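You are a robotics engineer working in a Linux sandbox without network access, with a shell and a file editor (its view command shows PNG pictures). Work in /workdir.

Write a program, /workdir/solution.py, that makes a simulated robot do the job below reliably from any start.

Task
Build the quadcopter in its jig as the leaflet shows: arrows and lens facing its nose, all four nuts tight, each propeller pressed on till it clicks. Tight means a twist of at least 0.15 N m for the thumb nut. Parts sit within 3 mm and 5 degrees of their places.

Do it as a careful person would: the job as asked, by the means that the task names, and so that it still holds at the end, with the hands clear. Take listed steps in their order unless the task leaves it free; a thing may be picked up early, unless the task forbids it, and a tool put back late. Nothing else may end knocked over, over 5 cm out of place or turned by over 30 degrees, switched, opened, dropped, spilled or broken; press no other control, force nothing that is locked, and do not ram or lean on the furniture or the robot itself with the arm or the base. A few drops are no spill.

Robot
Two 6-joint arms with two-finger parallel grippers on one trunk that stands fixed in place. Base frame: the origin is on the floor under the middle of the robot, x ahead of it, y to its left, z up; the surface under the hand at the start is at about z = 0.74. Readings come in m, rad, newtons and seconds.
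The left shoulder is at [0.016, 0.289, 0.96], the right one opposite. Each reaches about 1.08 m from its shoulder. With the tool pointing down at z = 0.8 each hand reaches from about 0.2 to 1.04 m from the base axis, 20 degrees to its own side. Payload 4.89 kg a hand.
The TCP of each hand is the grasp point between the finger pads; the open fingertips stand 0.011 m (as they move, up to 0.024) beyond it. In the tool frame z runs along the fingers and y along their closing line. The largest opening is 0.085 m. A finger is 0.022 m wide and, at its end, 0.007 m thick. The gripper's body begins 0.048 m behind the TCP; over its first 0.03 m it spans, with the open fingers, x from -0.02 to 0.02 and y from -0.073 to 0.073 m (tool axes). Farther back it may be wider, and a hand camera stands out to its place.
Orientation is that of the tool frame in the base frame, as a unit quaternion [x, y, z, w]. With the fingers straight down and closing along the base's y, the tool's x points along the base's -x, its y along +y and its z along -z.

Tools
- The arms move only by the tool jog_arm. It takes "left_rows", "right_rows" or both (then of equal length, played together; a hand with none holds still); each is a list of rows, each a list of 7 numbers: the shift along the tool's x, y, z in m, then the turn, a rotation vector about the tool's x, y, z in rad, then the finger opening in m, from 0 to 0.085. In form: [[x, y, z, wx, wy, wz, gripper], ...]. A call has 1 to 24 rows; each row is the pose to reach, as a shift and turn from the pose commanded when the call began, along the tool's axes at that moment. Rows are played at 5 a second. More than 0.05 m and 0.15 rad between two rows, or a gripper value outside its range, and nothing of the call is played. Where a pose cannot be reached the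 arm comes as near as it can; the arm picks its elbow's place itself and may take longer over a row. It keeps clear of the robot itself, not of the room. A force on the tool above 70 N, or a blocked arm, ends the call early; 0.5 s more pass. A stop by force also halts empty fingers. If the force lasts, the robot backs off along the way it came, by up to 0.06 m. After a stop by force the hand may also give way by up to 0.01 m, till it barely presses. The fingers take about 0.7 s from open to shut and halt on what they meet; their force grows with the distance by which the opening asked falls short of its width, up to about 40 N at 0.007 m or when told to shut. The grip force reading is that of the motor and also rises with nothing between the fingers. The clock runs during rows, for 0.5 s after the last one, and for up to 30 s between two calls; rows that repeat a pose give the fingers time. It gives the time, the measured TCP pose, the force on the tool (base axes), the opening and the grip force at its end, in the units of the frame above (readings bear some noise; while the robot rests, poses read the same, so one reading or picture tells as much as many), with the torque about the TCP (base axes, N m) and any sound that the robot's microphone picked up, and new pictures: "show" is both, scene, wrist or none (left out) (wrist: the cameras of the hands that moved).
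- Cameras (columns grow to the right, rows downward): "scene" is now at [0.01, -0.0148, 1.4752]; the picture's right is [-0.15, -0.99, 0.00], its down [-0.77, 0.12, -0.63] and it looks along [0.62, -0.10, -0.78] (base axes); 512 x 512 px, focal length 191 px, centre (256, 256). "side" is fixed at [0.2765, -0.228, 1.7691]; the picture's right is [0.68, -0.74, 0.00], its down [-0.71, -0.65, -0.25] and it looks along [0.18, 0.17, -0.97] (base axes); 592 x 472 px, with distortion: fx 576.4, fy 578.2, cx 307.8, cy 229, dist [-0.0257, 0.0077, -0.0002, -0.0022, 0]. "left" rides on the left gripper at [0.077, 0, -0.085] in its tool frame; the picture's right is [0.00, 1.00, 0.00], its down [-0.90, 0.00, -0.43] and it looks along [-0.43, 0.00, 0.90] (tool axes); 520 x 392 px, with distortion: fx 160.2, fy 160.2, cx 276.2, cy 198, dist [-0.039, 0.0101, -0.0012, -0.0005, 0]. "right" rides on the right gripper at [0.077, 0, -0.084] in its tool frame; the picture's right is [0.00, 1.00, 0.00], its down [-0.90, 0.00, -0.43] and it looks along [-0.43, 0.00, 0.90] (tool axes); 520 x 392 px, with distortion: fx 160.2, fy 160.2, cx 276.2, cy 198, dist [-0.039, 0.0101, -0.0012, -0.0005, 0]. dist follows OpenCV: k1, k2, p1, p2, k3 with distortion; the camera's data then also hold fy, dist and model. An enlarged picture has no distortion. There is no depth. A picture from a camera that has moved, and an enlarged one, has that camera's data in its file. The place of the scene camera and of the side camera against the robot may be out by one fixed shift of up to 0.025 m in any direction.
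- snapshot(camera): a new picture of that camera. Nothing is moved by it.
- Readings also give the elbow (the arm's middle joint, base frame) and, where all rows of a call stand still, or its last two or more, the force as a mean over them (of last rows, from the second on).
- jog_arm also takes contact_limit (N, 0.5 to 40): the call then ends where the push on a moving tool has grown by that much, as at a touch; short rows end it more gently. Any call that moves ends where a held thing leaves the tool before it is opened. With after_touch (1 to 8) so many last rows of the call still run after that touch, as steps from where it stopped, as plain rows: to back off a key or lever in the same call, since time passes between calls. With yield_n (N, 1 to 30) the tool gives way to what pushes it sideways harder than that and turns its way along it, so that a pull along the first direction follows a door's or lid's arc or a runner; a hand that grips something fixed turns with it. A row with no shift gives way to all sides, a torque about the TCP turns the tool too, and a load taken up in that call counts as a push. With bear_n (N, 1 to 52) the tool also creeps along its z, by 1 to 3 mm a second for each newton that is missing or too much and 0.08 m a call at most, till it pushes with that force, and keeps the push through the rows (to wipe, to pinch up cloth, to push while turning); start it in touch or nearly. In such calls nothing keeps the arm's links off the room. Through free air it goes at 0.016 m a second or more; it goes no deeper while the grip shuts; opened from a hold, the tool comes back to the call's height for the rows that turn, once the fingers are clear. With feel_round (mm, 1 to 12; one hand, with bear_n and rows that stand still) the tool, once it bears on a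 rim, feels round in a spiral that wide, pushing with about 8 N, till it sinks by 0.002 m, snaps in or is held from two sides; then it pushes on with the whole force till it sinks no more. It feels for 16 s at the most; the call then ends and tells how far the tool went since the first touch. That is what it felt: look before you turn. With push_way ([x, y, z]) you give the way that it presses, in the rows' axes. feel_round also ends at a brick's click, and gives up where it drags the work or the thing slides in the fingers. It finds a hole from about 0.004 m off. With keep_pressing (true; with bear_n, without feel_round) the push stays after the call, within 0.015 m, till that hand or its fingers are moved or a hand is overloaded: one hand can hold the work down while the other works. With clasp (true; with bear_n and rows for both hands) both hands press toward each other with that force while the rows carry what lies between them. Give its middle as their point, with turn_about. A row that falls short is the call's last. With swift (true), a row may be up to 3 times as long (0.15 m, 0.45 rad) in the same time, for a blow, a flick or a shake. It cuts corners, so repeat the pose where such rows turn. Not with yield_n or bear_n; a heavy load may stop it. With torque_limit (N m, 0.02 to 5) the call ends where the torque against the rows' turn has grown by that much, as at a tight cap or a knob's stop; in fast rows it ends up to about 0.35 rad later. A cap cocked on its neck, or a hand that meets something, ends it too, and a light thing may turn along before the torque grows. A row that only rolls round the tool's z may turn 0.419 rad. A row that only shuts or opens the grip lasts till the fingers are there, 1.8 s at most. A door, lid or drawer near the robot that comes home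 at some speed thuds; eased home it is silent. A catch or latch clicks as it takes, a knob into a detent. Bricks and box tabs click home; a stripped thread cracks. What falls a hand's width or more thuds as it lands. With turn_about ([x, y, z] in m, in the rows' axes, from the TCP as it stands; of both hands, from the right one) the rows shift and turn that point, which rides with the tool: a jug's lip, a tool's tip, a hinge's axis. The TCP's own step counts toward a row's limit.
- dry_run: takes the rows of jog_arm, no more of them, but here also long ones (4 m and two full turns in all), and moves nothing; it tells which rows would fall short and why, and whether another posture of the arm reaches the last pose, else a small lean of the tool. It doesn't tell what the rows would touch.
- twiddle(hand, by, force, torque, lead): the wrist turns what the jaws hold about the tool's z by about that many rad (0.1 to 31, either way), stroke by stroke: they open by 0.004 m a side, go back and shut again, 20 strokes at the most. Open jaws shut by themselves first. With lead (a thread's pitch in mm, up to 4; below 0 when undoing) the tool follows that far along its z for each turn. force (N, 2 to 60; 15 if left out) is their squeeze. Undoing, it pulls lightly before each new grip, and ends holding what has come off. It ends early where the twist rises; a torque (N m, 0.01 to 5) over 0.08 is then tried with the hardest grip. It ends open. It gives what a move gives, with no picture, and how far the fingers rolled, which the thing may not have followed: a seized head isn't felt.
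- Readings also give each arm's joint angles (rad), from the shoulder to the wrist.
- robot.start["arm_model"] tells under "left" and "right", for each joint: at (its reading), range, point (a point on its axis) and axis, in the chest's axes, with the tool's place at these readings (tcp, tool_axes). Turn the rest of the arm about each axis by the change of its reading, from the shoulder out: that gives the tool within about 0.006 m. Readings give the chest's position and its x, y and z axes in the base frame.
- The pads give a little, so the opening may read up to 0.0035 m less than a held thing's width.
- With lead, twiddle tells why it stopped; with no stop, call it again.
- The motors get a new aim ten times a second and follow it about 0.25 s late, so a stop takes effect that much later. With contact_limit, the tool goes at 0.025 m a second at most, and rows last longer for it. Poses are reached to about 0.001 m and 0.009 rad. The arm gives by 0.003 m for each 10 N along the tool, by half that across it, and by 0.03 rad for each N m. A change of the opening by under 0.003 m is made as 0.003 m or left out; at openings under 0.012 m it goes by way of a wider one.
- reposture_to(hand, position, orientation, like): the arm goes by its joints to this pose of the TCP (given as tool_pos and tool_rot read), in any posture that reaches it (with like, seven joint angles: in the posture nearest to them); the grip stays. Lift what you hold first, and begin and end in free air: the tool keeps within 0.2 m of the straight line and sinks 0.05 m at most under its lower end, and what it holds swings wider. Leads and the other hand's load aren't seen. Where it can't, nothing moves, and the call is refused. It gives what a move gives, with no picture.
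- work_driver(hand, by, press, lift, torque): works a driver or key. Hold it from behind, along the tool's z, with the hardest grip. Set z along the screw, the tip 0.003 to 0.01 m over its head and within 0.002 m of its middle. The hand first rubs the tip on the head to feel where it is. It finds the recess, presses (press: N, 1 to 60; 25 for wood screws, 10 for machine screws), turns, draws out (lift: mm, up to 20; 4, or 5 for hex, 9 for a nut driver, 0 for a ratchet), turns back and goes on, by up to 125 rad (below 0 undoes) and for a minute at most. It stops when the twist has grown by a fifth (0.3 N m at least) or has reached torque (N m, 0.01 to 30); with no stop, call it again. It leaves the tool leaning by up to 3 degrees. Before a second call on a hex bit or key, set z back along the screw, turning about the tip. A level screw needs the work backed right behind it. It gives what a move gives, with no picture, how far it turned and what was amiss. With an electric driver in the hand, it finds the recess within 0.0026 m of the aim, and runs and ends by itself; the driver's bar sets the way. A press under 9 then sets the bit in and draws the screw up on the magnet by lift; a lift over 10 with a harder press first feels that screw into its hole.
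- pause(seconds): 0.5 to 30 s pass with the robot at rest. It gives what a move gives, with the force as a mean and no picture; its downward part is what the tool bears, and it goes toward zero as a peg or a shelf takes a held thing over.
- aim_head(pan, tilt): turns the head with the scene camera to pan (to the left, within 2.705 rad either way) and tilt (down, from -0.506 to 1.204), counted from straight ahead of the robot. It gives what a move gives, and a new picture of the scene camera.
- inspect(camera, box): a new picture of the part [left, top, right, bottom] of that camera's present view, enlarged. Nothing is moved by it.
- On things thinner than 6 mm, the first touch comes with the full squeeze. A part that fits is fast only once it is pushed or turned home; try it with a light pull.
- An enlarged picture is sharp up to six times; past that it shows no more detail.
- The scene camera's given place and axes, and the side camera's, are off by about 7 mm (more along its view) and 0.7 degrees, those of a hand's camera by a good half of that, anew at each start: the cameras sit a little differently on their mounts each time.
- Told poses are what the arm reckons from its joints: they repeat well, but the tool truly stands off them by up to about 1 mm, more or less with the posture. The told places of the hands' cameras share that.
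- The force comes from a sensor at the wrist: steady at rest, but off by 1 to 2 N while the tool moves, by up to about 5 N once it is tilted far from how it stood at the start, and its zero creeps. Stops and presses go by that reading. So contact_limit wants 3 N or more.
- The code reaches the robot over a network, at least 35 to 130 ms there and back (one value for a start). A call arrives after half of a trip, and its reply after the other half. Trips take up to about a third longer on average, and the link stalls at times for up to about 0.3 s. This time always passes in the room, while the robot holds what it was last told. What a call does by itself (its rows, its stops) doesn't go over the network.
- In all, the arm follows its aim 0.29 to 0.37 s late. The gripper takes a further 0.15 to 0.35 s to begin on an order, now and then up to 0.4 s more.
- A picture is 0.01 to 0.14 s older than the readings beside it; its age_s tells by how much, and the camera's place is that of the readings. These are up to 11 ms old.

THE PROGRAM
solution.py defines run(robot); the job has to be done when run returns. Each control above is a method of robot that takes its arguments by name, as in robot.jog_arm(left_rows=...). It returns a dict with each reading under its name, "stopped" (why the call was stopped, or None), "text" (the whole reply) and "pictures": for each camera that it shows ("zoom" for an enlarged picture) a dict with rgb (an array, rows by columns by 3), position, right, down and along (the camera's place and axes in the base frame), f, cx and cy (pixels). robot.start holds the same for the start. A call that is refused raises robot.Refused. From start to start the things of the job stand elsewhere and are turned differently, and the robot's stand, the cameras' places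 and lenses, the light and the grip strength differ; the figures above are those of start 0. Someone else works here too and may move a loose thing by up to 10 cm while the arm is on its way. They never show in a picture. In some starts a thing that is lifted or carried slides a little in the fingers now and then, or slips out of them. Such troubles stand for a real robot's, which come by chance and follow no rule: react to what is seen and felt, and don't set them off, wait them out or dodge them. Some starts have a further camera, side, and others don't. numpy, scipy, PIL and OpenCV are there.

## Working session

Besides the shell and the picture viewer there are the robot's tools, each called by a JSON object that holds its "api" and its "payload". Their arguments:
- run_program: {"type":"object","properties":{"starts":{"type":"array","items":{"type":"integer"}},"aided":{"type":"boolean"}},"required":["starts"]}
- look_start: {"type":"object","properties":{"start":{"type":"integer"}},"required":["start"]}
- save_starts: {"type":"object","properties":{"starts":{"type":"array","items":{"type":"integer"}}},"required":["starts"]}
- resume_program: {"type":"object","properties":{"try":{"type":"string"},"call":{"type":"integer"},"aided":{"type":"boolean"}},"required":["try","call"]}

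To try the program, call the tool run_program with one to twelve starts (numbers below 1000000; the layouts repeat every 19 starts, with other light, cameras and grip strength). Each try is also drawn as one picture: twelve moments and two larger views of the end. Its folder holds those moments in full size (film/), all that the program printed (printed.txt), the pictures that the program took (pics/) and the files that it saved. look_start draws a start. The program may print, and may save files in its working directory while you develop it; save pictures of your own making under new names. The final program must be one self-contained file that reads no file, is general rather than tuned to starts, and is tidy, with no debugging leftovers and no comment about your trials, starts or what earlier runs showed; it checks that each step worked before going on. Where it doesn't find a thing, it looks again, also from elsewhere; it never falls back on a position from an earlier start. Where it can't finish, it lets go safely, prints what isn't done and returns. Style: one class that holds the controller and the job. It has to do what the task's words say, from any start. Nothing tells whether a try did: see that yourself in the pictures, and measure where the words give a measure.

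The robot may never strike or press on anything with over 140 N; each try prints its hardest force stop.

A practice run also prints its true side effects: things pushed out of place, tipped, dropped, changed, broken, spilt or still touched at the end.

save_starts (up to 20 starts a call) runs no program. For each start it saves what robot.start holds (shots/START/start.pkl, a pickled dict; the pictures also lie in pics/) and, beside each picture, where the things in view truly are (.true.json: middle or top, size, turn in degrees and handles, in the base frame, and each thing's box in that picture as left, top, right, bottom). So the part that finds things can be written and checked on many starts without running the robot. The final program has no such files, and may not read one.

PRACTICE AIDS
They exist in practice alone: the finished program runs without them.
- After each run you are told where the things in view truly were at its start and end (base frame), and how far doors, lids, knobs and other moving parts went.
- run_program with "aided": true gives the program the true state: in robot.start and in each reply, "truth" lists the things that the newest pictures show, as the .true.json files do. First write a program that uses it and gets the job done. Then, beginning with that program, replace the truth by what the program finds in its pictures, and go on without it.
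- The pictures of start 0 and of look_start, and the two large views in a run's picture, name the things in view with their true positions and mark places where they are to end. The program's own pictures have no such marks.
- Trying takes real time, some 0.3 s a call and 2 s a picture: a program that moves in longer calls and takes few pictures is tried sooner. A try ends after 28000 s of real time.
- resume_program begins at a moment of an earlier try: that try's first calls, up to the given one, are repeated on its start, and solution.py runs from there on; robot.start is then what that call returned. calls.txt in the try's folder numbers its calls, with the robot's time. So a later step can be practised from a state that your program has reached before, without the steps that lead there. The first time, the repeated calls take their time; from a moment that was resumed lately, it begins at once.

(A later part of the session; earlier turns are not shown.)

```bash
cd /workdir; sed -n 1,430p src/e_job.py
```

```text
# ---------------------------------------------------------------- the robot and its job

TABLE_LEVEL = 0.74      # roughly; the hand cameras measure it
CRUISE = 0.125          # height of the TCP over the mat between places
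STANDOFF = 0.045        # from where a grasp is approached
HOVER = 50              # mm over the frame at which a held part is measured
WIDE_OPEN = 0.085
NUT_PITCH, NUT_TORQUE = 0.8, 0.24


class Setback(Exception):
    """A step did not work, but may on another try."""


def find_mat(view):
    """The middle of the blue mat in a picture of the whole bench."""
    cell = 5 * MM
    x, y = np.mgrid[0.1:1.0:cell, -0.75:0.75:cell]
    ground = np.dstack([x, y, np.full(x.shape, TABLE_LEVEL + MAT_THICKNESS)])
    tint = sample(chroma(view.rgb), view.pixels(ground))
    blue = np.clip(tint[..., 1] - tint[..., 0], -0.4, 0.2)
    inner, outer = (cv2.blur(blue, tuple(round(side / cell) for side in MAT_SIZE[::-1] + rim)) for rim in (0, 0.08))
    return ground.reshape(-1, 3)[np.argmax(2 * inner - outer)]


class QuadcopterBuilder:
    """Drives the two arms, one at a time, through the steps of the leaflet."""

    def __init__(self, robot):
        self.robot, self.readings = robot, dict(robot.start)
        self.hands = []
        for name, side in (("right", -1), ("left", 1)):
            lens, tool = View(robot.start["pictures"][name]), self.pose_of(name)
            shoulder = np.array(robot.start["arm_model"][name]["point"][0])
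            self.hands.append(Hand(name, side, shoulder, lens, tool.inv() @ lens.told, tool, WIDE_OPEN))
        self.hand = self.hands[0]
        self.seats, self.loose, self.racks = leaflet_steps(), [], []
        self.bench = self.obstacles = None
        self.surveys = self.clicks = 0

    # ------------------------------------------------------------ controls

    def call(self, control, **arguments):
        reply = getattr(self.robot, control)(**arguments)
        self.readings.update(reply)
        self.clicks += any(sound in str(reply.get("heard")) for sound in ("snap", "click"))
        return reply

    def pose_of(self, name):
        position, orientation = self.readings[f"{name}_tool_pos"], self.readings[f"{name}_tool_rot"]
        return Pose(position, Rotation.from_quat(orientation).as_matrix())

    @property
    def tool(self):
        return self.pose_of(self.hand.name)

    @property
    def width(self):
        return self.readings[f"{self.hand.name}_gripper_width"]

    def rows(self, poses):
        """These poses as the argument of jog_arm or dry_run."""
        back, rows, twist = self.hand.aim.inv(), [], np.zeros(3)
        for local in (back @ pose for pose in poses):
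            ways = rotvec(local.R) * np.ones((2, 1))
            ways[1] -= 2 * np.pi * unit(ways[1])
            twist = ways[np.argmin(np.linalg.norm(ways - twist, axis=1))]
            rows.append(np.r_[local.p, twist, self.hand.opening].tolist())
        return rows

    def anchor(self):
        """Where the robot chose the commanded pose itself, takes it from the readings."""
        step = self.tool.step_to(self.hand.aim)
        self.hand.aim = self.tool.nudged(np.where(np.abs(step) < [0.9 * MM] * 3 + [0.009] * 3, step, 0))

    def play(self, poses, **options):
        """Leads the hand through poses that lie one row apart. Tells whether a touch ended the move."""
        hand = self.hand
        while poses:
            rows = self.rows(poses[:24])
            too_far = np.linalg.norm(np.diff(np.array(rows)[:, 3:6], axis=0), axis=1) > 0.149
            count = 1 + int(np.argmax(np.r_[too_far, True]))
            reply = self.call("jog_arm", **{f"{hand.name}_rows": rows[:count]}, **options)
            stopped, short = reply["stopped"], "out of reach" in reply["text"]
            at_rest = count > 1 and poses[count - 1] is poses[count - 2]
            hand.aim, poses = poses[count - 1], poses[count:]
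            astray = np.abs(self.tool.step_to(hand.aim)) > np.repeat([0.004, 0.03] if at_rest else [0.012, 0.06], 3)
            if stopped or short or astray.any() or "bear_n" in options:
                self.anchor()
            if hand.load and (self.width < (hand.load.plan.grip.width - 5) * MM or "left the" in (stopped or "")):
                part = self.unload()
                part.pose, part.colour, part.support = self.obstacles.dropped(part.kind.model, part.pose), 0.0, 0.0
                raise Setback(f"the {part.kind.name} slipped out of the fingers")
            if short or (stopped and not options):
                raise Setback(stopped or "the arm fell short")
            if stopped:
                return True
        return False

    def move(self, goal, step=0.045, hold=0, **options):
        return self.play((self.hand.line(self.hand.aim, goal, step) or [goal]) + [goal] * hold, **options)

    def shift(self, way, step=0.045, hold=0, **options):
        return self.move(self.hand.aim.shifted(way), step, hold, **options)

    def set_fingers(self, opening):
        self.hand.opening = float(np.clip(opening, 0, WIDE_OPEN))
        self.move(self.hand.aim, hold=1)

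    def settle(self, goal):
        """Comes as near to a pose as the arm can, whose aims go in whole millimetres."""
        self.move(goal, hold=1)
        for _ in range(3):
            miss = self.tool.step_to(goal)
            miss[np.abs(miss) < [0.58 * MM] * 3 + [0.0055] * 3] = 0
            if not miss.any():
                break
            self.move(self.hand.aim.nudged(np.r_[np.round(miss[:3] / MM) * MM, miss[3:]]))
        self.anchor()

    @property
    def cruise_level(self):
        return (self.bench.mat_level if self.bench else TABLE_LEVEL + MAT_THICKNESS) + CRUISE

    def route(self, start, goal):
        """Poses that lead over the things on the bench, and round the leaflet where it is in the way."""
        step = start.step_to(goal)
        if np.linalg.norm(step[:2]) < 0.01 and np.linalg.norm(step[3:]) < 0.15:
            return self.hand.line(start, goal) or [goal]
        routes, body = [], hull(WIDE_OPEN)
        if load := self.hand.load:
            body = np.concatenate([body, load.held(load.part.kind.model.corners).astype(np.float32)])
        for rise, retreat in ((0, 0), (0.05, 0), (0.05, 0.08), (0.14, 0.15)):
            first, last = (pose.shifted(Z * max(0, self.cruise_level + rise - pose.p[2])) for pose in (start, goal))
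            stops = [first, first.shifted(-X * retreat), last.shifted(-X * retreat), last]
            across = [pose for a, b in itertools.pairwise(stops) for pose in self.hand.line(a, b)]
            nearness = self.obstacles.cost(across[:-1], body).max(initial=0) if self.obstacles else 0
            poses = self.hand.line(start, first) + across + self.hand.line(last, goal)
            routes.append((nearness + 0.3 * len(routes), poses))
            if nearness == 0:
                break
        return min(routes, key=lambda route: route[0])[1]

    def travel(self, goal, hold=1):
        self.play(self.route(self.hand.aim, goal) + [goal] * hold)

    def in_reach(self, goals):
        """Whether the arm can travel to one, two, three or four poses in turn."""
        legs = [self.route(a, b) for a, b in itertools.pairwise([self.hand.aim] + goals)]
        path = [pose for leg in legs for pose in leg[::-(len(leg) * len(legs) // 24 + 1)][::-1]]
        try:
            return "fall short" not in self.call("dry_run", **{f"{self.hand.name}_rows": self.rows(path)})["text"]
        except self.robot.Refused:
            return False

    def rise(self):
        """Straight up to the height for travelling. A part that holds the hand back is left where it is."""
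        while (way := self.cruise_level - self.hand.aim.p[2]) > MM and self.shift(Z * way, 0.01, contact_limit=15):
            if not self.hand.load:
                raise Setback("the hand is caught")
            self.let_go()

    def park(self):
        self.travel(pointing_down([0.42, 0.55 * self.hand.side, 1.02]), hold=0)

    def use(self, hand):
        if hand is not self.hand:
            self.park()
            self.hand = hand

    # ------------------------------------------------------------ looking

    def things(self, without=None):
        """Model and pose of everything known to be on the mat or round it."""
        frame = self.hand.frame
        return ([(FRAME.model, frame), (PEGS, frame)]
                + [(seat.kind.model, frame @ seat.pose) for seat in self.seats if seat.pose]
                + [(part.kind.model, part.pose) for part in self.loose if part is not without])

    def planner(self, without=None):
        self.obstacles = Obstacles(self.bench, self.things(without))
        return Planner(self.obstacles, self.hand)

    def look(self, point, half):
        """An enlarged picture of what lies within half of a point."""
        hand, lens = self.hand, self.hand.lens
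        lens.camera = self.tool @ hand.eye @ hand.mount
        size = lens.size * np.clip(2 * half * lens.scale(point) / lens.size[1], 1 / 6, 1)
        corner = np.clip(lens.pixels(point) - size / 2, 0, lens.size - size)
        box = np.round(np.r_[corner, corner + size]).astype(int).tolist()
        view = View(self.call("inspect", camera=hand.name, box=box)["pictures"]["zoom"], hand.mount, hand.cast)
        fingers = hand_model(round(self.width / MM))
        view.blockers = [(fingers, self.tool)]
        view.behind_hand = view.silhouette(fingers.solids, self.tool, MM)
        return view

    def look_at(self, part):
        """A close picture of a part, in which all other known things are set aside."""
        view = self.look(part.middle, max(0.025, part.kind.model.radius + 0.008))
        own = view.silhouette(part.kind.model.bodies, part.pose)
        colours, depth = view.colours[own], view.depth(part.middle)
        for model, pose in self.things(without=part):
            view.explain(model, pose)
        view.colours[own] = colours
        for model, pose in self.things(without=part):
            view.block(model, pose, depth)
        for other in self.loose:
            if view.depth(other.middle) < depth and np.linalg.norm(other.middle - part.middle) < 0.08:
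                view.block(other.kind.model, other.pose)
        return view

    def stand_to_see(self, point, distance, lean, heading):
        """Brings the camera over a point, as near to that side as it can, but not to where a look has failed."""
        hand, ways = self.hand, list(itertools.product(around(12), (0, 0.05), (0, 0.4)))
        tools = [hand.viewpoint(point, distance + rise, max(lean, least), heading + yaw) for yaw, rise, least in ways]
        costs = self.planner().cost(tools, WIDE_OPEN)
        costs += [abs(wrap(yaw)) + 20 * rise + least for yaw, rise, least in ways]
        for misstep in hand.missteps:
            costs += [np.linalg.norm(tool(hand.eye.p) - misstep(hand.eye.p)) < 0.02 for tool in tools]
        for k in np.argsort(costs)[:12]:
            if self.in_reach([tools[k]]):
                return self.travel(tools[k])
        raise Setback("there is no place to look from")

    def find_frame(self, guess):
        """Looks for the frame in its jig from ever higher up. Returns its pose and the picture."""
        for distance in (0.3, 0.38, 0.46):
            self.travel(self.hand.viewpoint(guess, distance, 0, 0))
            view = self.look(guess, 0.4 * distance)
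            view.cast = self.hand.cast = np.median(chroma(view.rgb).reshape(-1, 2), 0) - MAT_CHROMA
            level = TABLE_LEVEL + MAT_THICKNESS
            blobs = view.blobs(FRAME.colours, level + MAT_BELOW_FRAME)
            found = [locate(FRAME, [view], place, 0, [level]) for place, area in blobs if 0.4 < area / FRAME.area < 2]
            best = max(found, key=lambda part: part.colour, default=None)
            if best and best.colour > 0.5:
                return best.pose, view
        raise Setback("the frame was not found")

    def calibrate(self, guess):
        """Measures the frame and how this hand's camera sits: by four pictures, and a touch for the height."""
        hand = self.hand
        hand.opening, hand.mount = 0.06, Pose()
        frame, wide = self.find_frame(guess)
        views, middle = [wide], frame(Z * 0.01)
        for heading, distance, lean in ((-1.5, 0.18, 0.35), (1.5, 0.2, 0.3), (0, 0.19, 0.1)):
            self.travel(hand.viewpoint(middle, distance, lean, heading))
            views.append(self.look(middle, 0.066))
        mount, frame, support = fit_mount(FRAME.model, frame, views)
        if support < 0.25:
            raise Setback("the camera could not be calibrated")
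        hand.opening = 0.0
        self.travel(pointing_down(frame(Z * 0.09), frame.yaw), hold=2)
        for depth, step in ((0.09, 0.005), (0.008, MM)):
            if not self.shift(-Z * depth, step, contact_limit=4):
                raise Setback("the frame was not felt")
            error = self.tool.p[2] - reach(0) * MM - frame.p[2]
            self.shift(Z * 0.003, hold=1)
        self.shift(Z * 0.06, 0.02)
        if abs(error) > 0.02:
            raise Setback("something lies on the frame")
        hand.mount, hand.frame = mount.shifted(-error * hand.eye.R[2]), frame.shifted(error * Z)

    def set_up(self):
        for self.hand in self.hands:
            self.park()
        guess = find_mat(View(self.call("aim_head", pan=0.0, tilt=0.95)["pictures"]["scene"]))
        for hand in self.hands:
            self.use(hand)
            self.retry(lambda: self.calibrate(guess), 3)
            self.bench = self.bench or Bench(hand.frame)
            guess = hand.frame.p
            self.sweep()
        self.racks = [(part.kind.model, part.pose) for part in self.loose if part.kind in RACKED]

    def sweep(self):
        """Searches this hand's half of the bench, from other places each time."""
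        hand = self.hand
        hand.opening = WIDE_OPEN
        dx, dy, heading = [(0, 0, 0), (-0.04, 0.06, 0.6), (0.03, -0.05, -0.6)][self.surveys % 3]
        for x, y in ((-0.08, 0.1), (0.12, 0.1), (0.12, 0.3), (-0.08, 0.3)):
            point = np.r_[hand.frame.p[:2] + [x + dx, (y + dy) * hand.side], self.bench.mat_level]
            self.travel(hand.viewpoint(point, 0.3, 0.17, heading))
            view = self.look(point, 0.16)
            if not self.surveys:
                self.bench.record(view)
                self.bench.outline_leaflet()
            self.spot(view)

    def survey(self):
        self.surveys += 1
        for hand in sorted(self.hands, key=lambda hand: hand is not self.hand):
            self.use(hand)
            self.sweep()

    def look_round(self, point):
        point = np.r_[point[:2], self.bench.mat_level]
        self.hand.opening = WIDE_OPEN
        self.stand_to_see(point, 0.28, 0.1, 0)
        self.spot(self.look(point, 0.15))

    def spot(self, view, keep=None):
        """Brings the loose parts up to date by a picture just taken from above, and maps all else as obstacles."""
        self.loose = [part for part in self.loose
                      if part is keep or not view.shows(part.middle, part.kind.model.radius / 2)
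                      or colour_fit(part.kind.model, part.pose, [view]) > 0.1]
        for model, pose in self.things():
            view.explain(model, pose)
        wanted = list(dict.fromkeys(seat.kind for seat in self.seats if not seat.pose))
        for colour in dict.fromkeys(kind.colours[0] for kind in wanted):
            family, tried = [kind for kind in wanted if kind.colours[0] == colour], []
            while patch := next(self.patches(view, family, tried), None):
                tried.append(patch[0])
                if part := self.identify(*patch):
                    self.loose.append(part)
                    view.explain(part.kind.model, part.pose)
        surplus = [part for kind in wanted for part in self.ranked(kind)[self.needed(kind):]]
        self.loose = [part for part in self.loose if part is keep or part not in surplus or part.merit > 1.25]
        self.bench.record(view)

    def needed(self, kind):
        return sum(seat.kind is kind and not seat.pose for seat in self.seats)

    def ranked(self, kind):
        """The loose parts of a kind, those first that are the least in doubt."""
        return sorted((part for part in self.loose if part.kind is kind),
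                      key=lambda part: -part.merit - 0.3 * (part.pose.R[2, 2] > 0.98))

    def patches(self, view, family, tried):
        """Patches of colour near the mat that may be parts: their places, and the kinds that fit their size."""
        bench = self.bench
        for place, area in view.blobs([colour for kind in family for colour in kind.colours], bench.mat_level + 0.008):
            kinds = [kind for kind in family if 0.3 < area / kind.area < 3]
            near_mat = np.all(np.abs(place - self.hand.frame.p)[:2] < MAT_SIZE / 2 + 0.18)
            if (kinds and near_mat and view.shows(place, 0.012) and not bench.leaflet[tuple(bench.cells(place))]
                    and all(np.linalg.norm(place - other) > 0.004 for other in tried)):
                yield place, kinds

    def identify(self, place, kinds):
        """The new part that a closer picture shows at that place, if any."""
        view = self.look(place, max(0.04, *(kind.model.radius + 0.01 for kind in kinds)))
        for model, pose in self.things():
            view.explain(model, pose)
        part = max((locate(kind, [view], place, *self.floors(kind, place)) for kind in kinds),
                   key=lambda part: part.support + colour_fit(part.kind.model, part.pose, [view], cap=1))
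        round_it = view.colours[view.ring(part.kind.model.bodies, part.pose, 3 * MM, 12 * MM) & ~view.behind_hand]
        on_bench = np.isin(round_it, (MAT, WOOD, BLACK, KNOWN)).sum() > 0.55 * len(round_it)
        return part if part.likely and on_bench and not any(part.overlaps(other) for other in self.loose) else None

    def floors(self, kind, place):
        """The height of the ground there, and the heights at which a part of that kind may rest."""
        floors, frame = self.bench.levels(place, min(kind.model.radius, 0.025)), self.hand.frame
        if kind in RACKED:
            floors.append(self.bench.mat_level + RACK_HEIGHT)
        if np.abs(place - frame.p)[:2].max() < 0.06:
            floors += list(frame.p[2] + np.array([3, 18, 34]) * MM)
        return floors[0], floors

    # ------------------------------------------------------------ taking a part

    def free_sites(self, part):
        reserved = self.racks + [(seat.kind.model, self.hand.frame @ seat.pose_at(seat.height))
                                 for seat in self.seats if not seat.carrier]
        return self.obstacles.free_sites(part.kind.model.radius, part.middle, reserved)

    def plans(self, part, seat):
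        """Ways to bring a part to its seat, or else to a better place on the bench, best first."""
        planner = self.planner(without=part)
        direct = sorted(planner.to_seat(part, self.hand.frame @ seat.pose_at(seat.height)))[:16] if seat else []
        yield from (plan for plan in direct if plan.cost < 9)
        yield from sorted([plan for plan in direct if plan.cost >= 9] + planner.to_bench(part, self.free_sites(part)))

    def plan(self, part, seat):
        """The best of them that the arm can follow."""
        for plan in self.plans(part, seat):
            pick, place = plan.pick, plan.target @ plan.grasp
            approaches = [end.backed(distance) for end in (pick, place) for distance in (STANDOFF / 2, STANDOFF)]
            if (self.obstacles.cost(approaches, hull(plan.opening)).max() < 100
                    and self.in_reach([pick.backed(STANDOFF), pick, place, place.backed(STANDOFF)])):
                return plan
        return None

    def grounded(self, part, view):
        """A part's pose, slid along the line of sight onto the bench where it nearly rests there."""
        foot = min(part.pose(part.kind.model.corners), key=lambda corner: corner[2])
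        sunk, sight = self.bench.ground[tuple(self.bench.cells(foot))] - foot[2], part.middle - view.camera.p
        level = part.pose.R[2] @ part.kind.resting_side(part.pose)[0] > 0.999
        return part.pose.shifted(sight / sight[2] * sunk) if -4.5 * MM * level < sunk < 3 * MM else part.pose

    def relocate(self, part, views):
        kind = part.kind
        lowest, (ground, any_floor) = part.pose(kind.model.corners)[:, 2].min(), self.floors(kind, part.middle)
        for floors in ([max(lowest, ground)] + [None] * (len(views) > 1), any_floor):
            found = locate(kind, views, part.middle, ground, floors, [part.pose])
            if found.likely and colour_fit(kind.model, found.pose, views[-1:]) > 0.35:
                part.pose = self.grounded(found, views[-1])
                part.colour, part.support, part.lead = found.colour, found.support, found.lead
                self.loose = [other for other in self.loose if other is part or not part.overlaps(other)]
                return
        self.loose.remove(part)
        raise Setback(f"the {kind.name} is no longer where it was")

    def measure(self, part, seat):
        """Looks at a loose part from above, from the side if it leaves a doubt, and from the start of the grasp."""
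        hand, kind = self.hand, part.kind
        plan = next(self.plans(part, seat), None)
        heading = hand.heading(plan.pick) if plan and plan.fits else 0.0
        hand.opening = 0.06
        self.stand_to_see(part.middle, 0.2, 0, heading)
        views = [self.look_at(part)]
        self.relocate(part, views)
        self.spot(self.look(part.middle, 0.09), keep=part)
        plan = self.plan(part, seat)
        doubtful = kind is CAMERA or part.pose.R[2, 2] < 0.98 or not plan
        for side in (0, 1.2):
            if doubtful or part.lead < 0.1:
                telling = part.pose.yaw + np.pi if kind is CAMERA else heading + 1
                self.stand_to_see(part.middle, 0.19, 0.55, telling + side)
                views.append(self.look_at(part))
                self.relocate(part, views)
                plan, doubtful = self.plan(part, seat), False
        if plan:
            self.travel(plan.pick.backed(STANDOFF))
            views.append(self.look_at(part))
            self.relocate(part, views)

    def approach(self, pick, opening):
        """Brings the open fingers down round a part."""
        self.hand.opening = opening
        self.travel(pick.backed(STANDOFF), hold=3)
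        if self.move(pick.backed(3 * MM), 0.005, contact_limit=6):
```

```bash
cd /workdir; sed -n 430,850p src/e_job.py
```

```text
        if self.move(pick.backed(3 * MM), 0.005, contact_limit=6):
            self.move(pick.backed(STANDOFF), 0.01)
            raise Setback("the fingers met something beside the part")
        self.settle(pick.backed(3 * MM))
        self.move(self.hand.aim.backed(-3 * MM), MM, contact_limit=5)

    def pinch(self, tool, opening, width):
        """Brings what lies between the fingers to their middle, and leaves it there."""
        self.approach(tool, opening)
        self.set_fingers(width)
        self.set_fingers(opening)
        self.move(tool.backed(STANDOFF), 0.012)

    def grip(self, part, plan):
        hand = self.hand
        self.approach(plan.pick, plan.opening)
        self.set_fingers((plan.grip.width - 8) * MM)
        self.loose.remove(part)
        hand.load = Load(part, plan, Pose(self.tool.inv()(plan.pick.p) * [1, 0, 1]) @ plan.grasp.inv())
        if not (-3.6 < self.width / MM - plan.grip.width < 1.6 and self.measure_load(lifted=False)):
            self.let_go()
            raise Setback(f"the {part.kind.name} was not gripped squarely")

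    def measure_load(self, lifted=True):
        """Finds from a picture how the part lies in the fingers. Tells whether the picture bears that out.

        Just gripped, its height is known and its place is sought. Once lifted, it can only slide down, tip or spin.
        """
        load, tool = self.hand.load, self.tool
        kind = load.part.kind
        view = self.look_at(Part(kind, tool @ load.held))
        expected = view.camera @ load.seen if lifted else tool @ load.held
        across, pivot = tool.R[:, 1], tool(Z * 0.018)
        down = unit(across * across[2] - Z)
        axes = np.stack([np.cross(across, down), across, down], 1)
        guesses, play = [(0, 0, 0)], 0.002 if np.abs(expected.R[2]).max() > 0.999 else 0.05
        if lifted:
            spins = (-0.2, -0.1, 0.1, 0.2) if kind in PROPELLERS else ()
            twists = [(0, 0), (-0.1, 0), (0.1, 0)] + [(0, spin) for spin in spins]
            guesses, play = [(drop * MM, pitch, spin) for drop in (0, 2.5, 5.5) for pitch, spin in twists], 0.002
            if kind is ARM:
                motor_down = np.sign(axes[:, 0] @ -expected.R[:, 0])
                guesses += [(2 * MM, pitch * motor_down, 0) for pitch in np.arange(0.2, 1.9, 0.1)]
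                play = 0.015
        fits = []
        for drop, pitch, spin in guesses:
            start = expected.turned(pitch * across + spin * down, pivot).shifted(drop * down)
            room = np.array([0.1, 0.4, 1.5 if drop else 0.3] if lifted else [1.5, 1, 0.05]) * MM
            twist = [0.002, 0.1 if pitch else play, 0.04 if spin else 0.02]
            stiffness = leeway(room, twist, axes, pivot + drop * down - start.p)
            pose, support = fit_edges(kind.model, start, [view], (1.5, 1, 0.6, 0.4, 0.3), stiffness)
            colour = colour_fit(kind.model, pose, [view])
            fits.append((support + 0.4 * colour - 0.08 * bool(pitch) - 0.03 * bool(drop), colour, pose))
        _, colour, pose = max(fits, key=lambda fit: fit[0])
        load.held, load.seen = tool.inv() @ pose, view.camera.inv() @ pose
        return colour > 0.3

    def unload(self):
        """Counts the held part as loose again, where it now is."""
        load, self.hand.load = self.hand.load, None
        load.part.pose = self.tool @ load.held
        self.loose.append(load.part)
        return load.part

    def let_go(self):
        opening = max(self.hand.load.plan.opening, self.width + 0.005)
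        self.unload()
        self.set_fingers(opening)
        self.move(self.hand.aim.backed(STANDOFF), 0.012, hold=1)

    def set_down(self, target):
        """Stands the held part on the bench."""
        load = self.hand.load
        place = target @ load.held.inv()
        self.travel(place.shifted(Z * 0.03))
        self.move(place.shifted(Z * 0.012), 0.005, contact_limit=5)
        self.shift(-Z * 0.015, 1.5 * MM, contact_limit=4)
        self.let_go()

    def put_aside(self):
        """Sets the held part down on a free place, as near as it can to the way up that it was or was to be."""
        load, planner = self.hand.load, self.planner()
        part, grasp, sites = load.part, load.held.inv(), self.free_sites(load.part)
        along, heading = grasp.R[:, 2], self.hand.heading(self.hand.aim)
        ups = [eased(load.plan.target.R[2], along, 0.96)[0], eased(part.pose.R[2], along, 0.85)[0]]
        options = [planner.set_down(part.kind, grasp, load.plan.opening, up, drop, some, heading)
                   for up in ups for some in (sites[::2], sites[1::2]) for drop in (0, 0.006, 0.012)]
        for _, target in sorted(options, key=lambda option: option[0]):
            if target and self.in_reach([target @ grasp]):
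                return self.set_down(target)
        raise Setback(f"there is no room for the {part.kind.name}")

    # ------------------------------------------------------------ fitting a part

    def load_height(self):
        """How far over the frame the held part is, in mm."""
        return (self.hand.frame.inv() @ self.tool @ self.hand.load.held).p[2] / MM

    def lower(self, seat):
        """Lowers the held part till it bears, slowly where it may meet something. Returns its height."""
        height = top = self.load_height()
        poses = []
        while height > seat.rest - 2:
            height -= 1.5 if min(abs(height - seat.entry - 1), abs(height - seat.rest)) < 5 else 4
            poses.append(self.hand.aim.shifted(Z * (height - top) * MM))
        self.play(poses, contact_limit=7)
        return self.load_height()

    def work_down(self, seat, spiral):
        """Lowers the held part, feels for the way in if it stays on top, and pushes it on if it binds."""
        height = self.lower(seat)
        if height > seat.inside:
            self.play([self.hand.aim] * 2, bear_n=9, feel_round=spiral)
            height = self.lower(seat)
        for force in (9, 12, 15):
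            if seat.rest + 2 < height < seat.inside:
                self.play([self.hand.aim] * 5, bear_n=force)
                height = self.lower(seat)
        return height

    def insert(self, seat):
        """Brings the held part down onto its posts, pins, shaft or cradle. Tells whether it went all the way."""
        load = self.hand.load

        def hover():
            return Pose(self.hand.frame(seat.pose_at(HOVER).p), load.plan.target.R) @ load.held.inv()

        if seat.carrier:
            self.travel(hover() @ Pose([-0.008, 0.026, -0.008]))
            self.measure_shaft(seat)
            self.move(hover().backed(0.008))
        self.travel(hover())
        for spiral in (2, 3, 4):
            if not self.measure_load() or load.held.R[2, 2] > -0.98:
                raise Setback(f"the {seat.name} has shifted in the fingers")
            self.settle(hover())
            height = self.work_down(seat, spiral)
            if height < seat.inside:
                if seat.carrier and self.measure_load():
                    pose = self.tool @ load.held
                    self.move(self.hand.aim.turned(Z * wrap(load.plan.target.yaw - pose.yaw), pose.p))
                return height < seat.rest + 2.6
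            self.shift(Z * (HOVER - height) * MM, 0.006, hold=1)
        raise Setback(f"the {seat.name} does not go in")

    def measure_shaft(self, seat):
        """Moves a propeller's seat to where a picture shows its motor."""
        frame, motor = self.hand.frame, np.array([MOTOR, 0, 20]) * MM
        view = self.look((frame @ seat.carrier.pose)(motor), 0.03)
        view.block(seat.kind.model, self.tool @ self.hand.load.held)
        arm, support = fit_edges(ARM.model, frame @ seat.carrier.pose, [view], (2, 1.5, 1, 0.6, 0.4),
                                 leeway([MM, MM, 0.05 * MM], [0.0005, 0.0005, 0.02]))
        if support > 0.2:
            seat.x, seat.y, _ = (frame.inv() @ arm)(motor) / MM

    def screw_down(self, seat):
        """Turns the held nut, with the fingers kept level with its knob. Tells whether it came tight."""
        hand = self.hand
        self.unload()
        for _ in range(6):
            reply = self.call("twiddle", hand=hand.name, by=31, force=20, torque=NUT_TORQUE, lead=NUT_PITCH)
            stopped, hand.aim, hand.opening = reply["stopped"], self.tool, self.width
            if stopped:
                break
            too_high = self.tool.p[2] - hand.frame.p[2] - (reach(self.width / MM) + seat.height + 6) * MM
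            if too_high > 1.5 * MM:
                self.shift(-Z * too_high, 1.5 * MM, hold=1, contact_limit=5)
        self.move(hand.aim.backed(STANDOFF), 0.012, hold=1)
        return "torque asked for" in (stopped or "")

    def press_home(self, seat):
        """Pushes on a propeller's hub with the shut fingers. Tells whether it clicked."""
        hand, clicks = self.hand, self.clicks
        over = pointing_down(hand.frame(seat.pose_at(seat.height + 26 + reach(0)).p), hand.heading(hand.aim))
        self.travel(over.backed(0.02))
        self.set_fingers(0)
        self.settle(over)
        if self.shift(-Z * 0.014, 1.5 * MM, contact_limit=5):
            for force in (15, 25, 35, 45):
                self.play([hand.aim] * 6, bear_n=force)
                if self.clicks > clicks:
                    break
        self.move(over.backed(0.03), 0.01, hold=2)
        self.set_fingers(0.04)
        return self.clicks > clicks

    def fasten(self, seat, part):
        """Leaves a part in its seat, screwed or pressed home if it needs that, and checks it by a picture."""
        if seat.kind is NUT:
            seat.fast = self.screw_down(seat)
        elif self.hand.load:
            self.let_go()
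        if seat.carrier:
            seat.fast |= self.press_home(seat)
        model, part.pose = part.kind.model, upright(self.hand.frame(seat.pose_at(seat.height).p), part.pose.yaw)
        views = [self.look_at(part)]
        part.pose, part.support = fit_edges(model, part.pose, views, (2, 1.5, 1, 0.6, 0.4),
                                            leeway([2 * MM, 2 * MM, 0.02 * MM], [0.0005, 0.0005, 0.05]))
        part.colour = colour_fit(model, part.pose, views)
        self.accept(seat, part, 0.6)

    def accept(self, seat, part, share):
        """Counts a part as fitted if it was measured to be home."""
        pose = self.hand.frame.inv() @ part.pose
        if part.likely and seat.holds(pose, share):
            self.loose.remove(part)
            seat.pose = pose
        return seat.pose is not None

    # ------------------------------------------------------------ keeping the work in its jig

    def stack(self):
        """One model of the frame and of what is fitted on it, but for the arms and propellers."""
        return joined([(BARE_FRAME, Pose())] + [(seat.kind.model, seat.pose_at(seat.height)) for seat in self.seats
                                               if seat.pose and seat.kind not in (ARM, *PROPELLERS)])

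    def measure_work(self, arms):
        """Measures these arms anew from above. Returns how far the frame has strayed from its place."""
        hand, home, stack = self.hand, self.hand.frame, self.stack()
        hand.opening = WIDE_OPEN
        self.travel(hand.viewpoint(home(Z * 0.01), 0.25, 0.08, 0), hold=2)
        view = self.look(home(Z * 0.02), 0.12)
        fingers = view.blockers

        def best_fit(model, guesses, blockers, shift, twist):
            view.blockers = fingers + blockers
            stiffness = leeway([shift, shift, 0.1 * MM], [0.001, 0.001, twist])
            fits = dict(fit_edges(model, guess, [view], (2, 1.5, 1, 0.6, 0.4), stiffness) for guess in guesses)
            return max(fits, key=lambda pose: fits[pose] + 0.25 * colour_fit(model, pose, [view])
                       - 0.5 * abs(wrap(pose.yaw - guesses[0].yaw)))

        guesses = [home.shifted([x, y, 0]) for x, y in itertools.product((0, -0.004, 0.004, -0.008, 0.008), repeat=2)]
        frame = best_fit(stack, guesses, [(ARM.model, home @ arm.pose) for arm in arms], 2 * MM, 0.02)
        for arm in arms:
            hubs = [(Model(seat.kind.model.solids[:2]), upright(np.array([MOTOR, 0, seat.height]) * MM))
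                    for seat in self.seats if seat.carrier is arm and seat.pose]
            model = joined([(ARM.model, Pose())] + hubs)
            guesses = [frame @ arm.pose_at(0) @ upright(yaw=yaw) for yaw in (0, -0.05, 0.05, -0.1, 0.1)]
            arm.pose = home.inv() @ best_fit(model, guesses, [(stack, frame)], 0.4 * MM, 0.04)
        return home.inv()(frame.p)

    def handiest(self, point, yaw, opening):
        """The better of the two ways to bring the fingers down at a point."""
        tools = [pointing_down(point + Z * reach(opening / MM) * MM, yaw + half) for half in around(2)]
        costs = self.planner().cost(tools, opening)
        if costs.min() >= 100:
            self.clear_round(point, 0.05)
            raise Setback("there is no room for the fingers")
        return tools[np.argmin(costs)]

    def push_frame(self, strayed):
        """Pushes the frame back to the far stops of its jig, so that it drops between them."""
        home, points, axis = self.hand.frame, self.stack().points, np.argmax(np.abs(strayed[:2]))
        outward, way = np.eye(3)[axis] * np.sign(strayed[axis]), abs(strayed[axis]) + 0.006
        edge = (points @ outward)[np.abs(points[:, 1 - axis]) < 0.009].max()
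        tool = self.handiest(home(outward * (edge + way + 0.010) - Z * 0.004), home.yaw + axis * np.pi / 2, 0.0)
        self.approach(tool, 0.0)
        self.shift(-home.R @ outward * way, MM, hold=1, contact_limit=6)
        self.move(tool, 0.003)
        self.move(tool.backed(STANDOFF), 0.012)

    def square_up(self):
        """Keeps the frame between its stops and each motor over its rest. Tells whether they were seen to be there."""
        arms = [seat for seat in self.seats if seat.kind is ARM and seat.pose]
        for allowed in (1.8 * MM, 2.2 * MM, 2.5 * MM):
            strayed = self.measure_work(arms)
            swings = {arm: abs(arm.pose_at(0).inv()(arm.pose(X * MOTOR * MM))[1]) for arm in arms}
            if np.abs(strayed).max() < allowed and max(swings.values(), default=0) < allowed:
                return True
            try:
                if np.abs(strayed).max() >= allowed:
                    self.push_frame(strayed)
                    continue
                for arm in (arm for arm in arms if swings[arm] >= allowed):
                    home, opening = self.hand.frame @ arm.pose_at(0), 0.040 + 2 * swings[arm]
                    self.pinch(self.handiest(home([MOTOR * MM, 0, 0.012]), home.yaw, opening), opening, 0.025)
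            except Setback:
                self.recover()
        return False

    # ------------------------------------------------------------ the job

    def hand_for(self, part):
        y = part.middle[1] + 0.06 * self.hand.side
        near, far = self.hands[::-1] if y > 0 else self.hands
        return far if part.tries % 3 == 2 and abs(y) < 0.2 else near

    def in_the_way(self, seat):
        """The loose parts that lie where this seat's part or a later one of its kind is to go, or else the fingers."""
        frame = self.hand.frame
        outlines = [cv2.convexHull((frame @ other.pose_at(0))(other.kind.model.corners)[:, :2].astype(np.float32))
                    for other in self.seats if other.kind is seat.kind and not other.pose]
        harmless = frame.p[2] + (seat.height - 20) * MM
        parts = [part for part in self.loose
                 if any(z > harmless and cv2.pointPolygonTest(outline, (x, y), True) > -0.012
                        for outline in outlines for x, y, z in part.pose(part.kind.model.corners)[::3].tolist())]
        home = frame @ seat.pose_at(seat.height)
        if parts or self.planner().to_seat(Part(seat.kind, home), home):
            return parts
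        gaps = {part: np.linalg.norm(part.middle - home(np.array(seat.kind.tips[0]) * MM)) for part in self.loose}
        return [part for part, gap in gaps.items() if gap == min(gaps.values()) < 0.07]

    def choose(self, seat):
        """The part to move next for a seat: one that is in its way, or the handiest of its kind."""
        if blockers := self.in_the_way(seat):
            return min(blockers, key=lambda part: (part.kind is seat.kind, part.tries))
        if not self.ranked(seat.kind):
            self.survey()
        if not (parts := self.ranked(seat.kind)[:self.needed(seat.kind)]):
            raise Setback(f"no {seat.kind.name} was found")
        place = (self.hand.frame @ seat.pose_at(0)).p
        return min(parts, key=lambda part: part.tries + 0.5 * (self.hand_for(part) is not self.hand)
                   + np.linalg.norm(part.middle - place))

    def advance(self, seat):
        """Moves one part: into the seat if it can, else to where it helps most."""
        self.square_up()
        part = self.choose(seat)
        self.use(self.hand_for(part))
        part.tries += 1
        wanted = seat if part.kind is seat.kind else None
        self.measure(part, wanted)
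        if wanted and self.accept(seat, part, 1.0):
            return
        plan = self.plan(part, wanted)
        if wanted and seat.carries(self.hand.frame.inv() @ part.pose) and plan and plan.fits:
            if seat.kind is NUT:
                self.grip(part, plan)
            return self.fasten(seat, part)
        if plan:
            self.carry(part, plan, seat)
        else:
            self.make_room(part)

    def carry(self, part, plan, seat=None):
        self.grip(part, plan)
        if self.shift(Z * 0.025, 0.005, contact_limit=15):
            raise Setback(f"the {part.kind.name} is caught")
        if plan.fits:
            seat.fast = False
            if self.insert(seat):
                self.fasten(seat, part)
            else:
                self.let_go()
        else:
            self.set_down(plan.target)
            part.tries = 0

    def clear_round(self, point, radius, without=None):
        """Moves away the loose part that is nearest to a point. Tells whether there was one to move."""
        gaps = {part: np.linalg.norm(part.middle - point) for part in self.loose if part is not without}
        near = [part for part, gap in gaps.items() if gap < radius + part.kind.model.radius]
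        if part := min(near, key=lambda part: gaps[part] + 0.03 * part.tries, default=None):
            part.tries += 1
            self.measure(part, None)
            if plan := self.plan(part, None):
                self.carry(part, plan)
                return True
        return False

    def make_room(self, part):
        """For a part that the fingers cannot get at: moves a neighbour, or turns the part by a pinch."""
        if part.tries % 2 and self.clear_round(part.middle, 0.04, without=part):
            return
        for tool, opening in self.planner(without=part).pinches(part):
            if self.in_reach([tool.backed(STANDOFF), tool]):
                return self.pinch(tool, opening, 0.008)
        raise Setback(f"the {part.kind.name} cannot be reached")

    def recover(self):
        """After a setback: comes clear, empties the hand and looks at what lies about."""
        place = self.tool.p
        self.hand.missteps += [self.tool, self.tool.backed(-STANDOFF)]
        self.rise()
        if self.hand.load:
            self.put_aside()
        if self.bench and self.bench.seen.any():
            with contextlib.suppress(Setback):
                self.look_round(place)

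    def retry(self, step, attempts, done=lambda: True):
        """Repeats a step till it has gone through and the work is done."""
        trouble = None
        for _ in range(attempts):
            try:
                if trouble:
                    self.recover()
                trouble = None
                step()
            except Setback as setback:
                trouble = setback
                print(f"Setback: {setback}")
            if not trouble and done():
                return
        raise trouble or Setback("too many tries")

    def finish(self):
        """Leaves both hands empty and clear of the work."""
        for action in (self.rise, lambda: self.hand.load and self.put_aside(), self.park):
            try:
                action()
            except (Setback, self.robot.Refused):
                self.hand.load = None
                self.set_fingers(self.width + 0.008)

    def build(self):
        square = False
        try:
            self.set_up()
            for seat in self.seats:
                self.retry(lambda: self.advance(seat), 20, lambda: seat.pose)
            square = self.square_up()
        except (Setback, self.robot.Refused) as trouble:
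            print(f"Stopped: {trouble}")
        self.finish()
        undone = [seat.name for seat in self.seats if not seat.pose] + ["squaring it up in the jig"] * (not square)
        print(f"Not done: {', '.join(undone)}" if undone else "The quadcopter is built.")


def run(robot):
    QuadcopterBuilder(robot).build()
```

```bash
cd /workdir; sed -n 1,235p src/c_kit.py
```

```text
# ---------------------------------------------------------------- the kit

CORNERS = [(1, 1), (1, -1), (-1, -1), (-1, 1)]
OVERTURNED = Pose(R=turn(X * np.pi))
MAT_SIZE, MAT_THICKNESS, MAT_BELOW_FRAME = np.array([0.310, 0.700]), 14 * MM, 13.5 * MM
MOTOR = 91.7    # mm along an arm, from its hole


def frame_model():
    solids = [Solid(oblong(91.9, 91.9, corner=3), -3, 0, "grey", edges="t"),
              Solid(arrow(25.4, 32.9, 40.7, 5, 13.3), 0, 0, "white"),
              Solid(oblong(14.7, 15.7, -42, corner=0.8), 0, 7.6, "amber", edges="t"),
              Solid(oblong(22.2, 30, 55.05), 0, 8, "grey", edges="t"),
              Solid(oblong(18.6, 26.4, 55.05), 8, 8, "grey")]
    for quarter in (upright(yaw=yaw) for yaw in around(4)):
        solids += [Solid(circle(2.5, 27, 27, 16), 0, 42.3, "steel", place=quarter, edges="s"),
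                   Solid(circle(1.5, 27, 27, 16), 43.3, 43.3, "steel", place=quarter),
                   Solid(circle(1.5, 15.25, 15.25, 12), 0, 21, "steel", place=quarter, edges="s")]
    return Model(solids, 1.5)


def jig_model():
    """The rests for the motors, and the stops that hold the frame."""
    return Model([Solid(outline, -13.5, top, "grey", place=upright(yaw=yaw), edges="t") for yaw in around(4)
                  for outline, top in ((circle(11, 91.95, 91.95), -0.2), (oblong(3.8, 9.9, 48.4, 24), -0.6),
                                       (oblong(3.8, 9.9, 48.4, -24), -0.6))], 1.5)


def peg_model():
    """The empty pegs on the mat."""
    places = [(112, 186), (112, 228), (112, 270), (112, 312), (-85, 0), (-128, -45), (-128, 0), (-128, 45)]
    return Model([Solid(circle(2.5, x, y, 12), -13.5, -5.5, "grey") for x, y in places])


def arm_model():
    return Model([Solid(oblong(88, 16, 36, corner=1.5), 0, 6, "grey", edges="tb"),
                  Solid(circle(3.1, sides=16), 6, 6, "hole"),
                  Solid(circle(15, MOTOR), 0, 6, "grey", edges="sb"),
                  Solid(circle(12, MOTOR), 6, 11.3, "steel", edges=""),
                  Solid(circle(14, MOTOR), 11.3, 23.6, "steel"),
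                  Solid(circle(14, MOTOR), 23.6, 25.6, "steel", top=circle(11.9, MOTOR), edges=""),
                  Solid(circle(2.5, MOTOR, 0, 16), 25.6, 32, "steel", edges="sb"),
                  Solid(circle(1.5, MOTOR, 0, 12), 33, 33, "steel"),
                  Solid(oblong(9, 16.3, 49.8), 0, 7.8, "white", edges="t")], 1.5)


def board_model(width, block, height, paint):
    k = block / 22
    solids = [Solid(oblong(width, width, corner=2.5), 7.1, 8.7, paint),
              Solid(oblong(block - 0.4, block - 0.4, corner=0.5), 8.7, height, paint, edges="t"),
              Solid(arrow(-8.95 * k, -0.1, 8.95 * k, 5.85 * k, 15.3 * k), height, height, "white")]
    for sx, sy in CORNERS:
        solids += [Solid(circle(1.9, 15.25 * sx, 15.25 * sy, 12), 8.7, 8.7, "hole"),
                   Solid(circle(3.2, 15.25 * sx, 15.25 * sy, 12), 0, 7.1, "leg", edges="sb")]
    return Model(solids)


def camera_model():
    forward = Pose([0, 0, 17 * MM], turn(Y * np.pi / 2))
    return Model([Solid(oblong(17.6, 23.6, corner=1.4), 0.35, 25.65, "yellow"),
                  Solid(circle(7), 8.9, 17.9, "lens", top=circle(6.5), place=forward)])


def sleeve_model():
    return Model([Solid(circle(6.5), 0.2, 24.8, "red"), Solid(circle(2.9), 24.8, 24.8, "hole"),
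                  Solid(circle(2.9), -0.2, -0.2, "hole", place=OVERTURNED)])


def plate_model():
    return Model([Solid(oblong(72, 72, corner=6), 0, 3.1, "grey", edges="t"),
                  Solid(oblong(17.85, 17.85, corner=1), 3.1, 11, "cream", edges="tb"),
                  Solid(oblong(12.9, 12.9), 11, 11, "cream"),
                  Solid(oblong(72, 72, corner=6), 0, 0, "grey", place=OVERTURNED)]
                 + [Solid(circle(2.9, 27 * sx, 27 * sy, 16), z, z, "hole", place=side)
                    for sx, sy in CORNERS for z, side in ((3.1, Pose()), (0, OVERTURNED))])


def nut_model():
    return Model([Solid(circle(9.6), 4, 14, "brass"), Solid(circle(6.4), 0, 4, "brass", edges="sb"),
                  Solid(circle(2.75), 14, 14, "hole"), Solid(circle(2.75), 0, 0, "hole", place=OVERTURNED)])


def propeller_model(paint, sense):
    root = [(7, -4.3), (15, -7.1), (23, -8.6), (32, -7.1), (44, -4.4), (44, 8.1), (32, 8.2), (15, 6.8), (7, 4.3)]
    end = [(44, -4.2), (72, -2.4), (75.5, 0.8), (72, 4.6), (58, 7), (44, 8.1)]
    pitched = Pose([0, 0, 3.3 * MM], turn(X * 0.315 * sense))
    return Model([Solid(circle(7.5), 0, 12, paint, edges="s"),
                  Solid(circle(7.5), 12, 16, paint, top=circle(6.1), edges="ts"),
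                  Solid(circle(2.5), 0, 0, "hole", place=OVERTURNED)]
                 + [Solid(np.array(piece)[::sense] * [1, sense], -0.15, 0.15, paint, place=upright(yaw=yaw) @ pitched,
                          edges="tb") for yaw in around(2) for piece in (root, end)], 2)


@dataclass
class Grip:
    """Two opposite faces that the pads can take: in mm, in the part's frame."""
    axis: np.ndarray
    width: float
    low: tuple
    high: tuple
    bite: float = 0.5   # how far the fingertips have to reach past a point to hold it

    @property
    def patch(self):
        """Points midway between the faces, spread over the box from low to high."""
        return np.unique(list(itertools.product(*np.linspace(self.low, self.high, 9).T)), axis=0) * MM


@dataclass(eq=False)
class Kind:
    """A sort of part and how it is handled."""
    name: str
    model: Model
    colours: tuple      # by which it is first spotted
    grips: list         # the first serves for fitting it
    tips: list          # where the fingertips may stand for fitting, best first (mm)
    headings: int       # how many ways round the hand may hold it for fitting
    symmetry: int       # how many ways round it may sit; 0 for any
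    rests: list         # the sides that it may have up, each with the turns left to do from there
    guises: list = ()   # moves after which it looks much the same
    slack: float = 0.0  # the tilt from which it falls upright when it is let go

    def resting_side(self, pose):
        """The side that is nearest to being up in that pose, and the turns left to do from there."""
        if not self.symmetry and abs(pose.R[2, 2]) < 0.7:
            return unit(pose.R[2] * [1, 1, 0]), 1
        return max(self.rests, key=lambda rest: pose.R[2] @ rest[0])

    def turn_between(self, a, b):
        """The angle between two poses, as far as it shows on such a part."""
        if self.symmetry:
            return min(np.linalg.norm(a.step_to(b @ upright(yaw=yaw))[3:]) for yaw in around(self.symmetry))
        angle = angle_between(a.R[:, 2], b.R[:, 2])
        return min(angle, np.pi - angle) if self is SLEEVE else angle

    @cached_property
    def first_turns(self):
        """Orientations from which a search sets out: each way of resting, and a spread of others."""
        yaws = around(24 if self.model.radius < 0.04 else 48)
        resting = [turn(Z * yaw) @ turn(swing(up, Z)) for up, _ in self.rests for yaw in yaws]
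        return np.concatenate([resting, Rotation.random(500, 0).as_matrix()])

    @cached_property
    def area(self):
        """The area of its outline, as seen from somewhere above."""
        skin = self.model.skin
        return skin.area * np.mean(np.sum(np.maximum(skin.directions @ skin.normals.T, 0) * skin.shows, 1)[:12])


def turns_about(height, *vectors):
    return [Pose().turned(vector, Z * height * MM) for vector in vectors]


def square_grips(width, z0, z1):
    half = width / 2
    return [Grip(Y, width, (-half, 0, z0), (half, 0, z1)), Grip(X, width, (0, -half, z0), (0, half, z1))]


def board(name, width, block, height, paint, colour):
    return Kind(name, board_model(width, block, height, paint), (colour,),
                square_grips(block, 9, height) + square_grips(width, 7.9, 7.9), [(0, 0, 9.5), (0, 0, 11)], 4, 1,
                FLAT, turns_about(0, *np.outer(around(4)[1:], Z)), 1.36)


def propeller(name, paint, colour, sense):
    return Kind(name, propeller_model(paint, sense), (colour,),
                [Grip(Y, 15, (0, 0, 0), (0, 0, 12)), Grip(Z, 16, (-4, -4, 8), (4, 4, 8))], [(0, 0, 1.5)], 2, 2,
                FLAT, turns_about(3.3, X * np.pi), 1.3)


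FLAT = [(Z, 0), (-Z, 2)]
BARE_FRAME, PEGS = frame_model(), peg_model()
FRAME = Kind("frame in its jig", joined([(BARE_FRAME, Pose()), (jig_model(), Pose())]), NEUTRAL, [], [], 0, 1, FLAT[:1])
ARM = Kind("motor arm", arm_model(), NEUTRAL,
           [Grip(Y, 16, (37, 0, 0), (59, 0, 6)), Grip(X, 28, (MOTOR, 0, 11.5), (MOTOR, 0, 23.5))],
           [(48, 0, -5), (48, 0, -1), (48, 0, 1.2), (26, 0, 1.2)], 2, 1, FLAT + [(Y, 1), (-Y, 1)], slack=0.65)
ESC = board("speed controller", 41, 22, 15, "green", GREEN)
CONTROLLER = board("flight controller", 38, 20, 17, "blue", BLUE)
CAMERA = Kind("camera", camera_model(), (YELLOW,),
              [Grip(Y, 24, (-8, 0, 1), (8, 0, 25)), Grip(X, 27, (4.5, -5, 12), (4.5, 5, 22)),
               Grip(Z, 26, (-8, -11, 13), (8, 11, 13))],
              [(0, 0, 12)], 2, 1, FLAT + [(X, 1), (-X, 1), (Y, 1), (-Y, 1), (turn(-Y * 0.85) @ Z, 1)],
              [a @ b for a in turns_about(13, 0 * Z, Z * np.pi) for b in turns_about(13, *np.outer(around(4), X))][1:])
SLEEVE = Kind("sleeve", sleeve_model(), (RED,),
              [Grip(Y, 13, (0, 0, 1), (0, 0, 24), 2.5), Grip(Z, 25, (-4, -4, 12.5), (4, 4, 12.5))],
              [(0, 0, 14), (0, 0, 17)], 24, 0, [(Z, 0), (-Z, 0), (X, 1), (-X, 1)])
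PLATE = Kind("top plate", plate_model(), NEUTRAL, square_grips(18, 3.5, 11) + square_grips(72, 1.5, 1.5),
             [(0, 0, 3.9), (0, 0, 5.5)], 4, 4, FLAT, slack=1.36)
NUT = Kind("thumb nut", nut_model(), (YELLOW, WHITE),
           [Grip(Y, 19.4, (0, 0, 4.5), (0, 0, 13.5), 2), Grip(Z, 14, (-4, -4, 7), (4, 4, 7))],
           [(0, 0, 4)], 24, 0, FLAT + [(X, 1), (-X, 1)], turns_about(9, X * np.pi))
GREEN_PROPELLER = propeller("green propeller", "lime", LIME, -1)
ORANGE_PROPELLER = propeller("orange propeller", "orange", ORANGE, 1)
PROPELLERS = (GREEN_PROPELLER, ORANGE_PROPELLER)
RACKED, RACK_HEIGHT = (ARM, PLATE, *PROPELLERS), 8.5 * MM


@dataclass(eq=False)
class Seat:
    """A place in the quadcopter. Heights are in mm above the frame's top."""
    name: str
    kind: Kind
    x: float
    y: float
    height: float       # of the part when it is home
    entry: float        # where it meets its post, pin or cradle
    rest: float         # where it comes to rest before it is screwed or pressed home
    yaw: float = 0.0
    carrier: "Seat" = None
    fast: bool = False  # whether its nut has come tight, or its propeller has clicked
    pose: Pose = None   # as measured once the part is there, from the frame

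    @property
    def inside(self):
        """The height under which the part has found its way in."""
        return max(self.entry - 6, (self.entry + self.rest) / 2)

    def pose_at(self, height):
        return upright(np.array([self.x, self.y, height]) * MM, self.yaw)

    def carries(self, pose):
        """Whether a nut or propeller in that pose is on its post or shaft."""
        x, y, height = pose.p / MM
        return (self.rest > self.height and np.hypot(x - self.x, y - self.y) < 3
                and self.height - 4 < height < self.entry - 1 and pose.R[2, 2] > 0.98)

    def holds(self, pose, share=1.0):
        """Whether a part in that pose is home and fast, within a share of the leeway allowed."""
        if self.rest > self.height and not self.fast:
            return False
        if self.carrier:
            return self.carries(pose)
        home, centre = self.pose_at(self.height), self.kind.model.centre
        return (np.linalg.norm(pose(centre) - home(centre)) < share * 2.6 * MM
                and self.kind.turn_between(pose, home) < share * np.radians(4.5))
```

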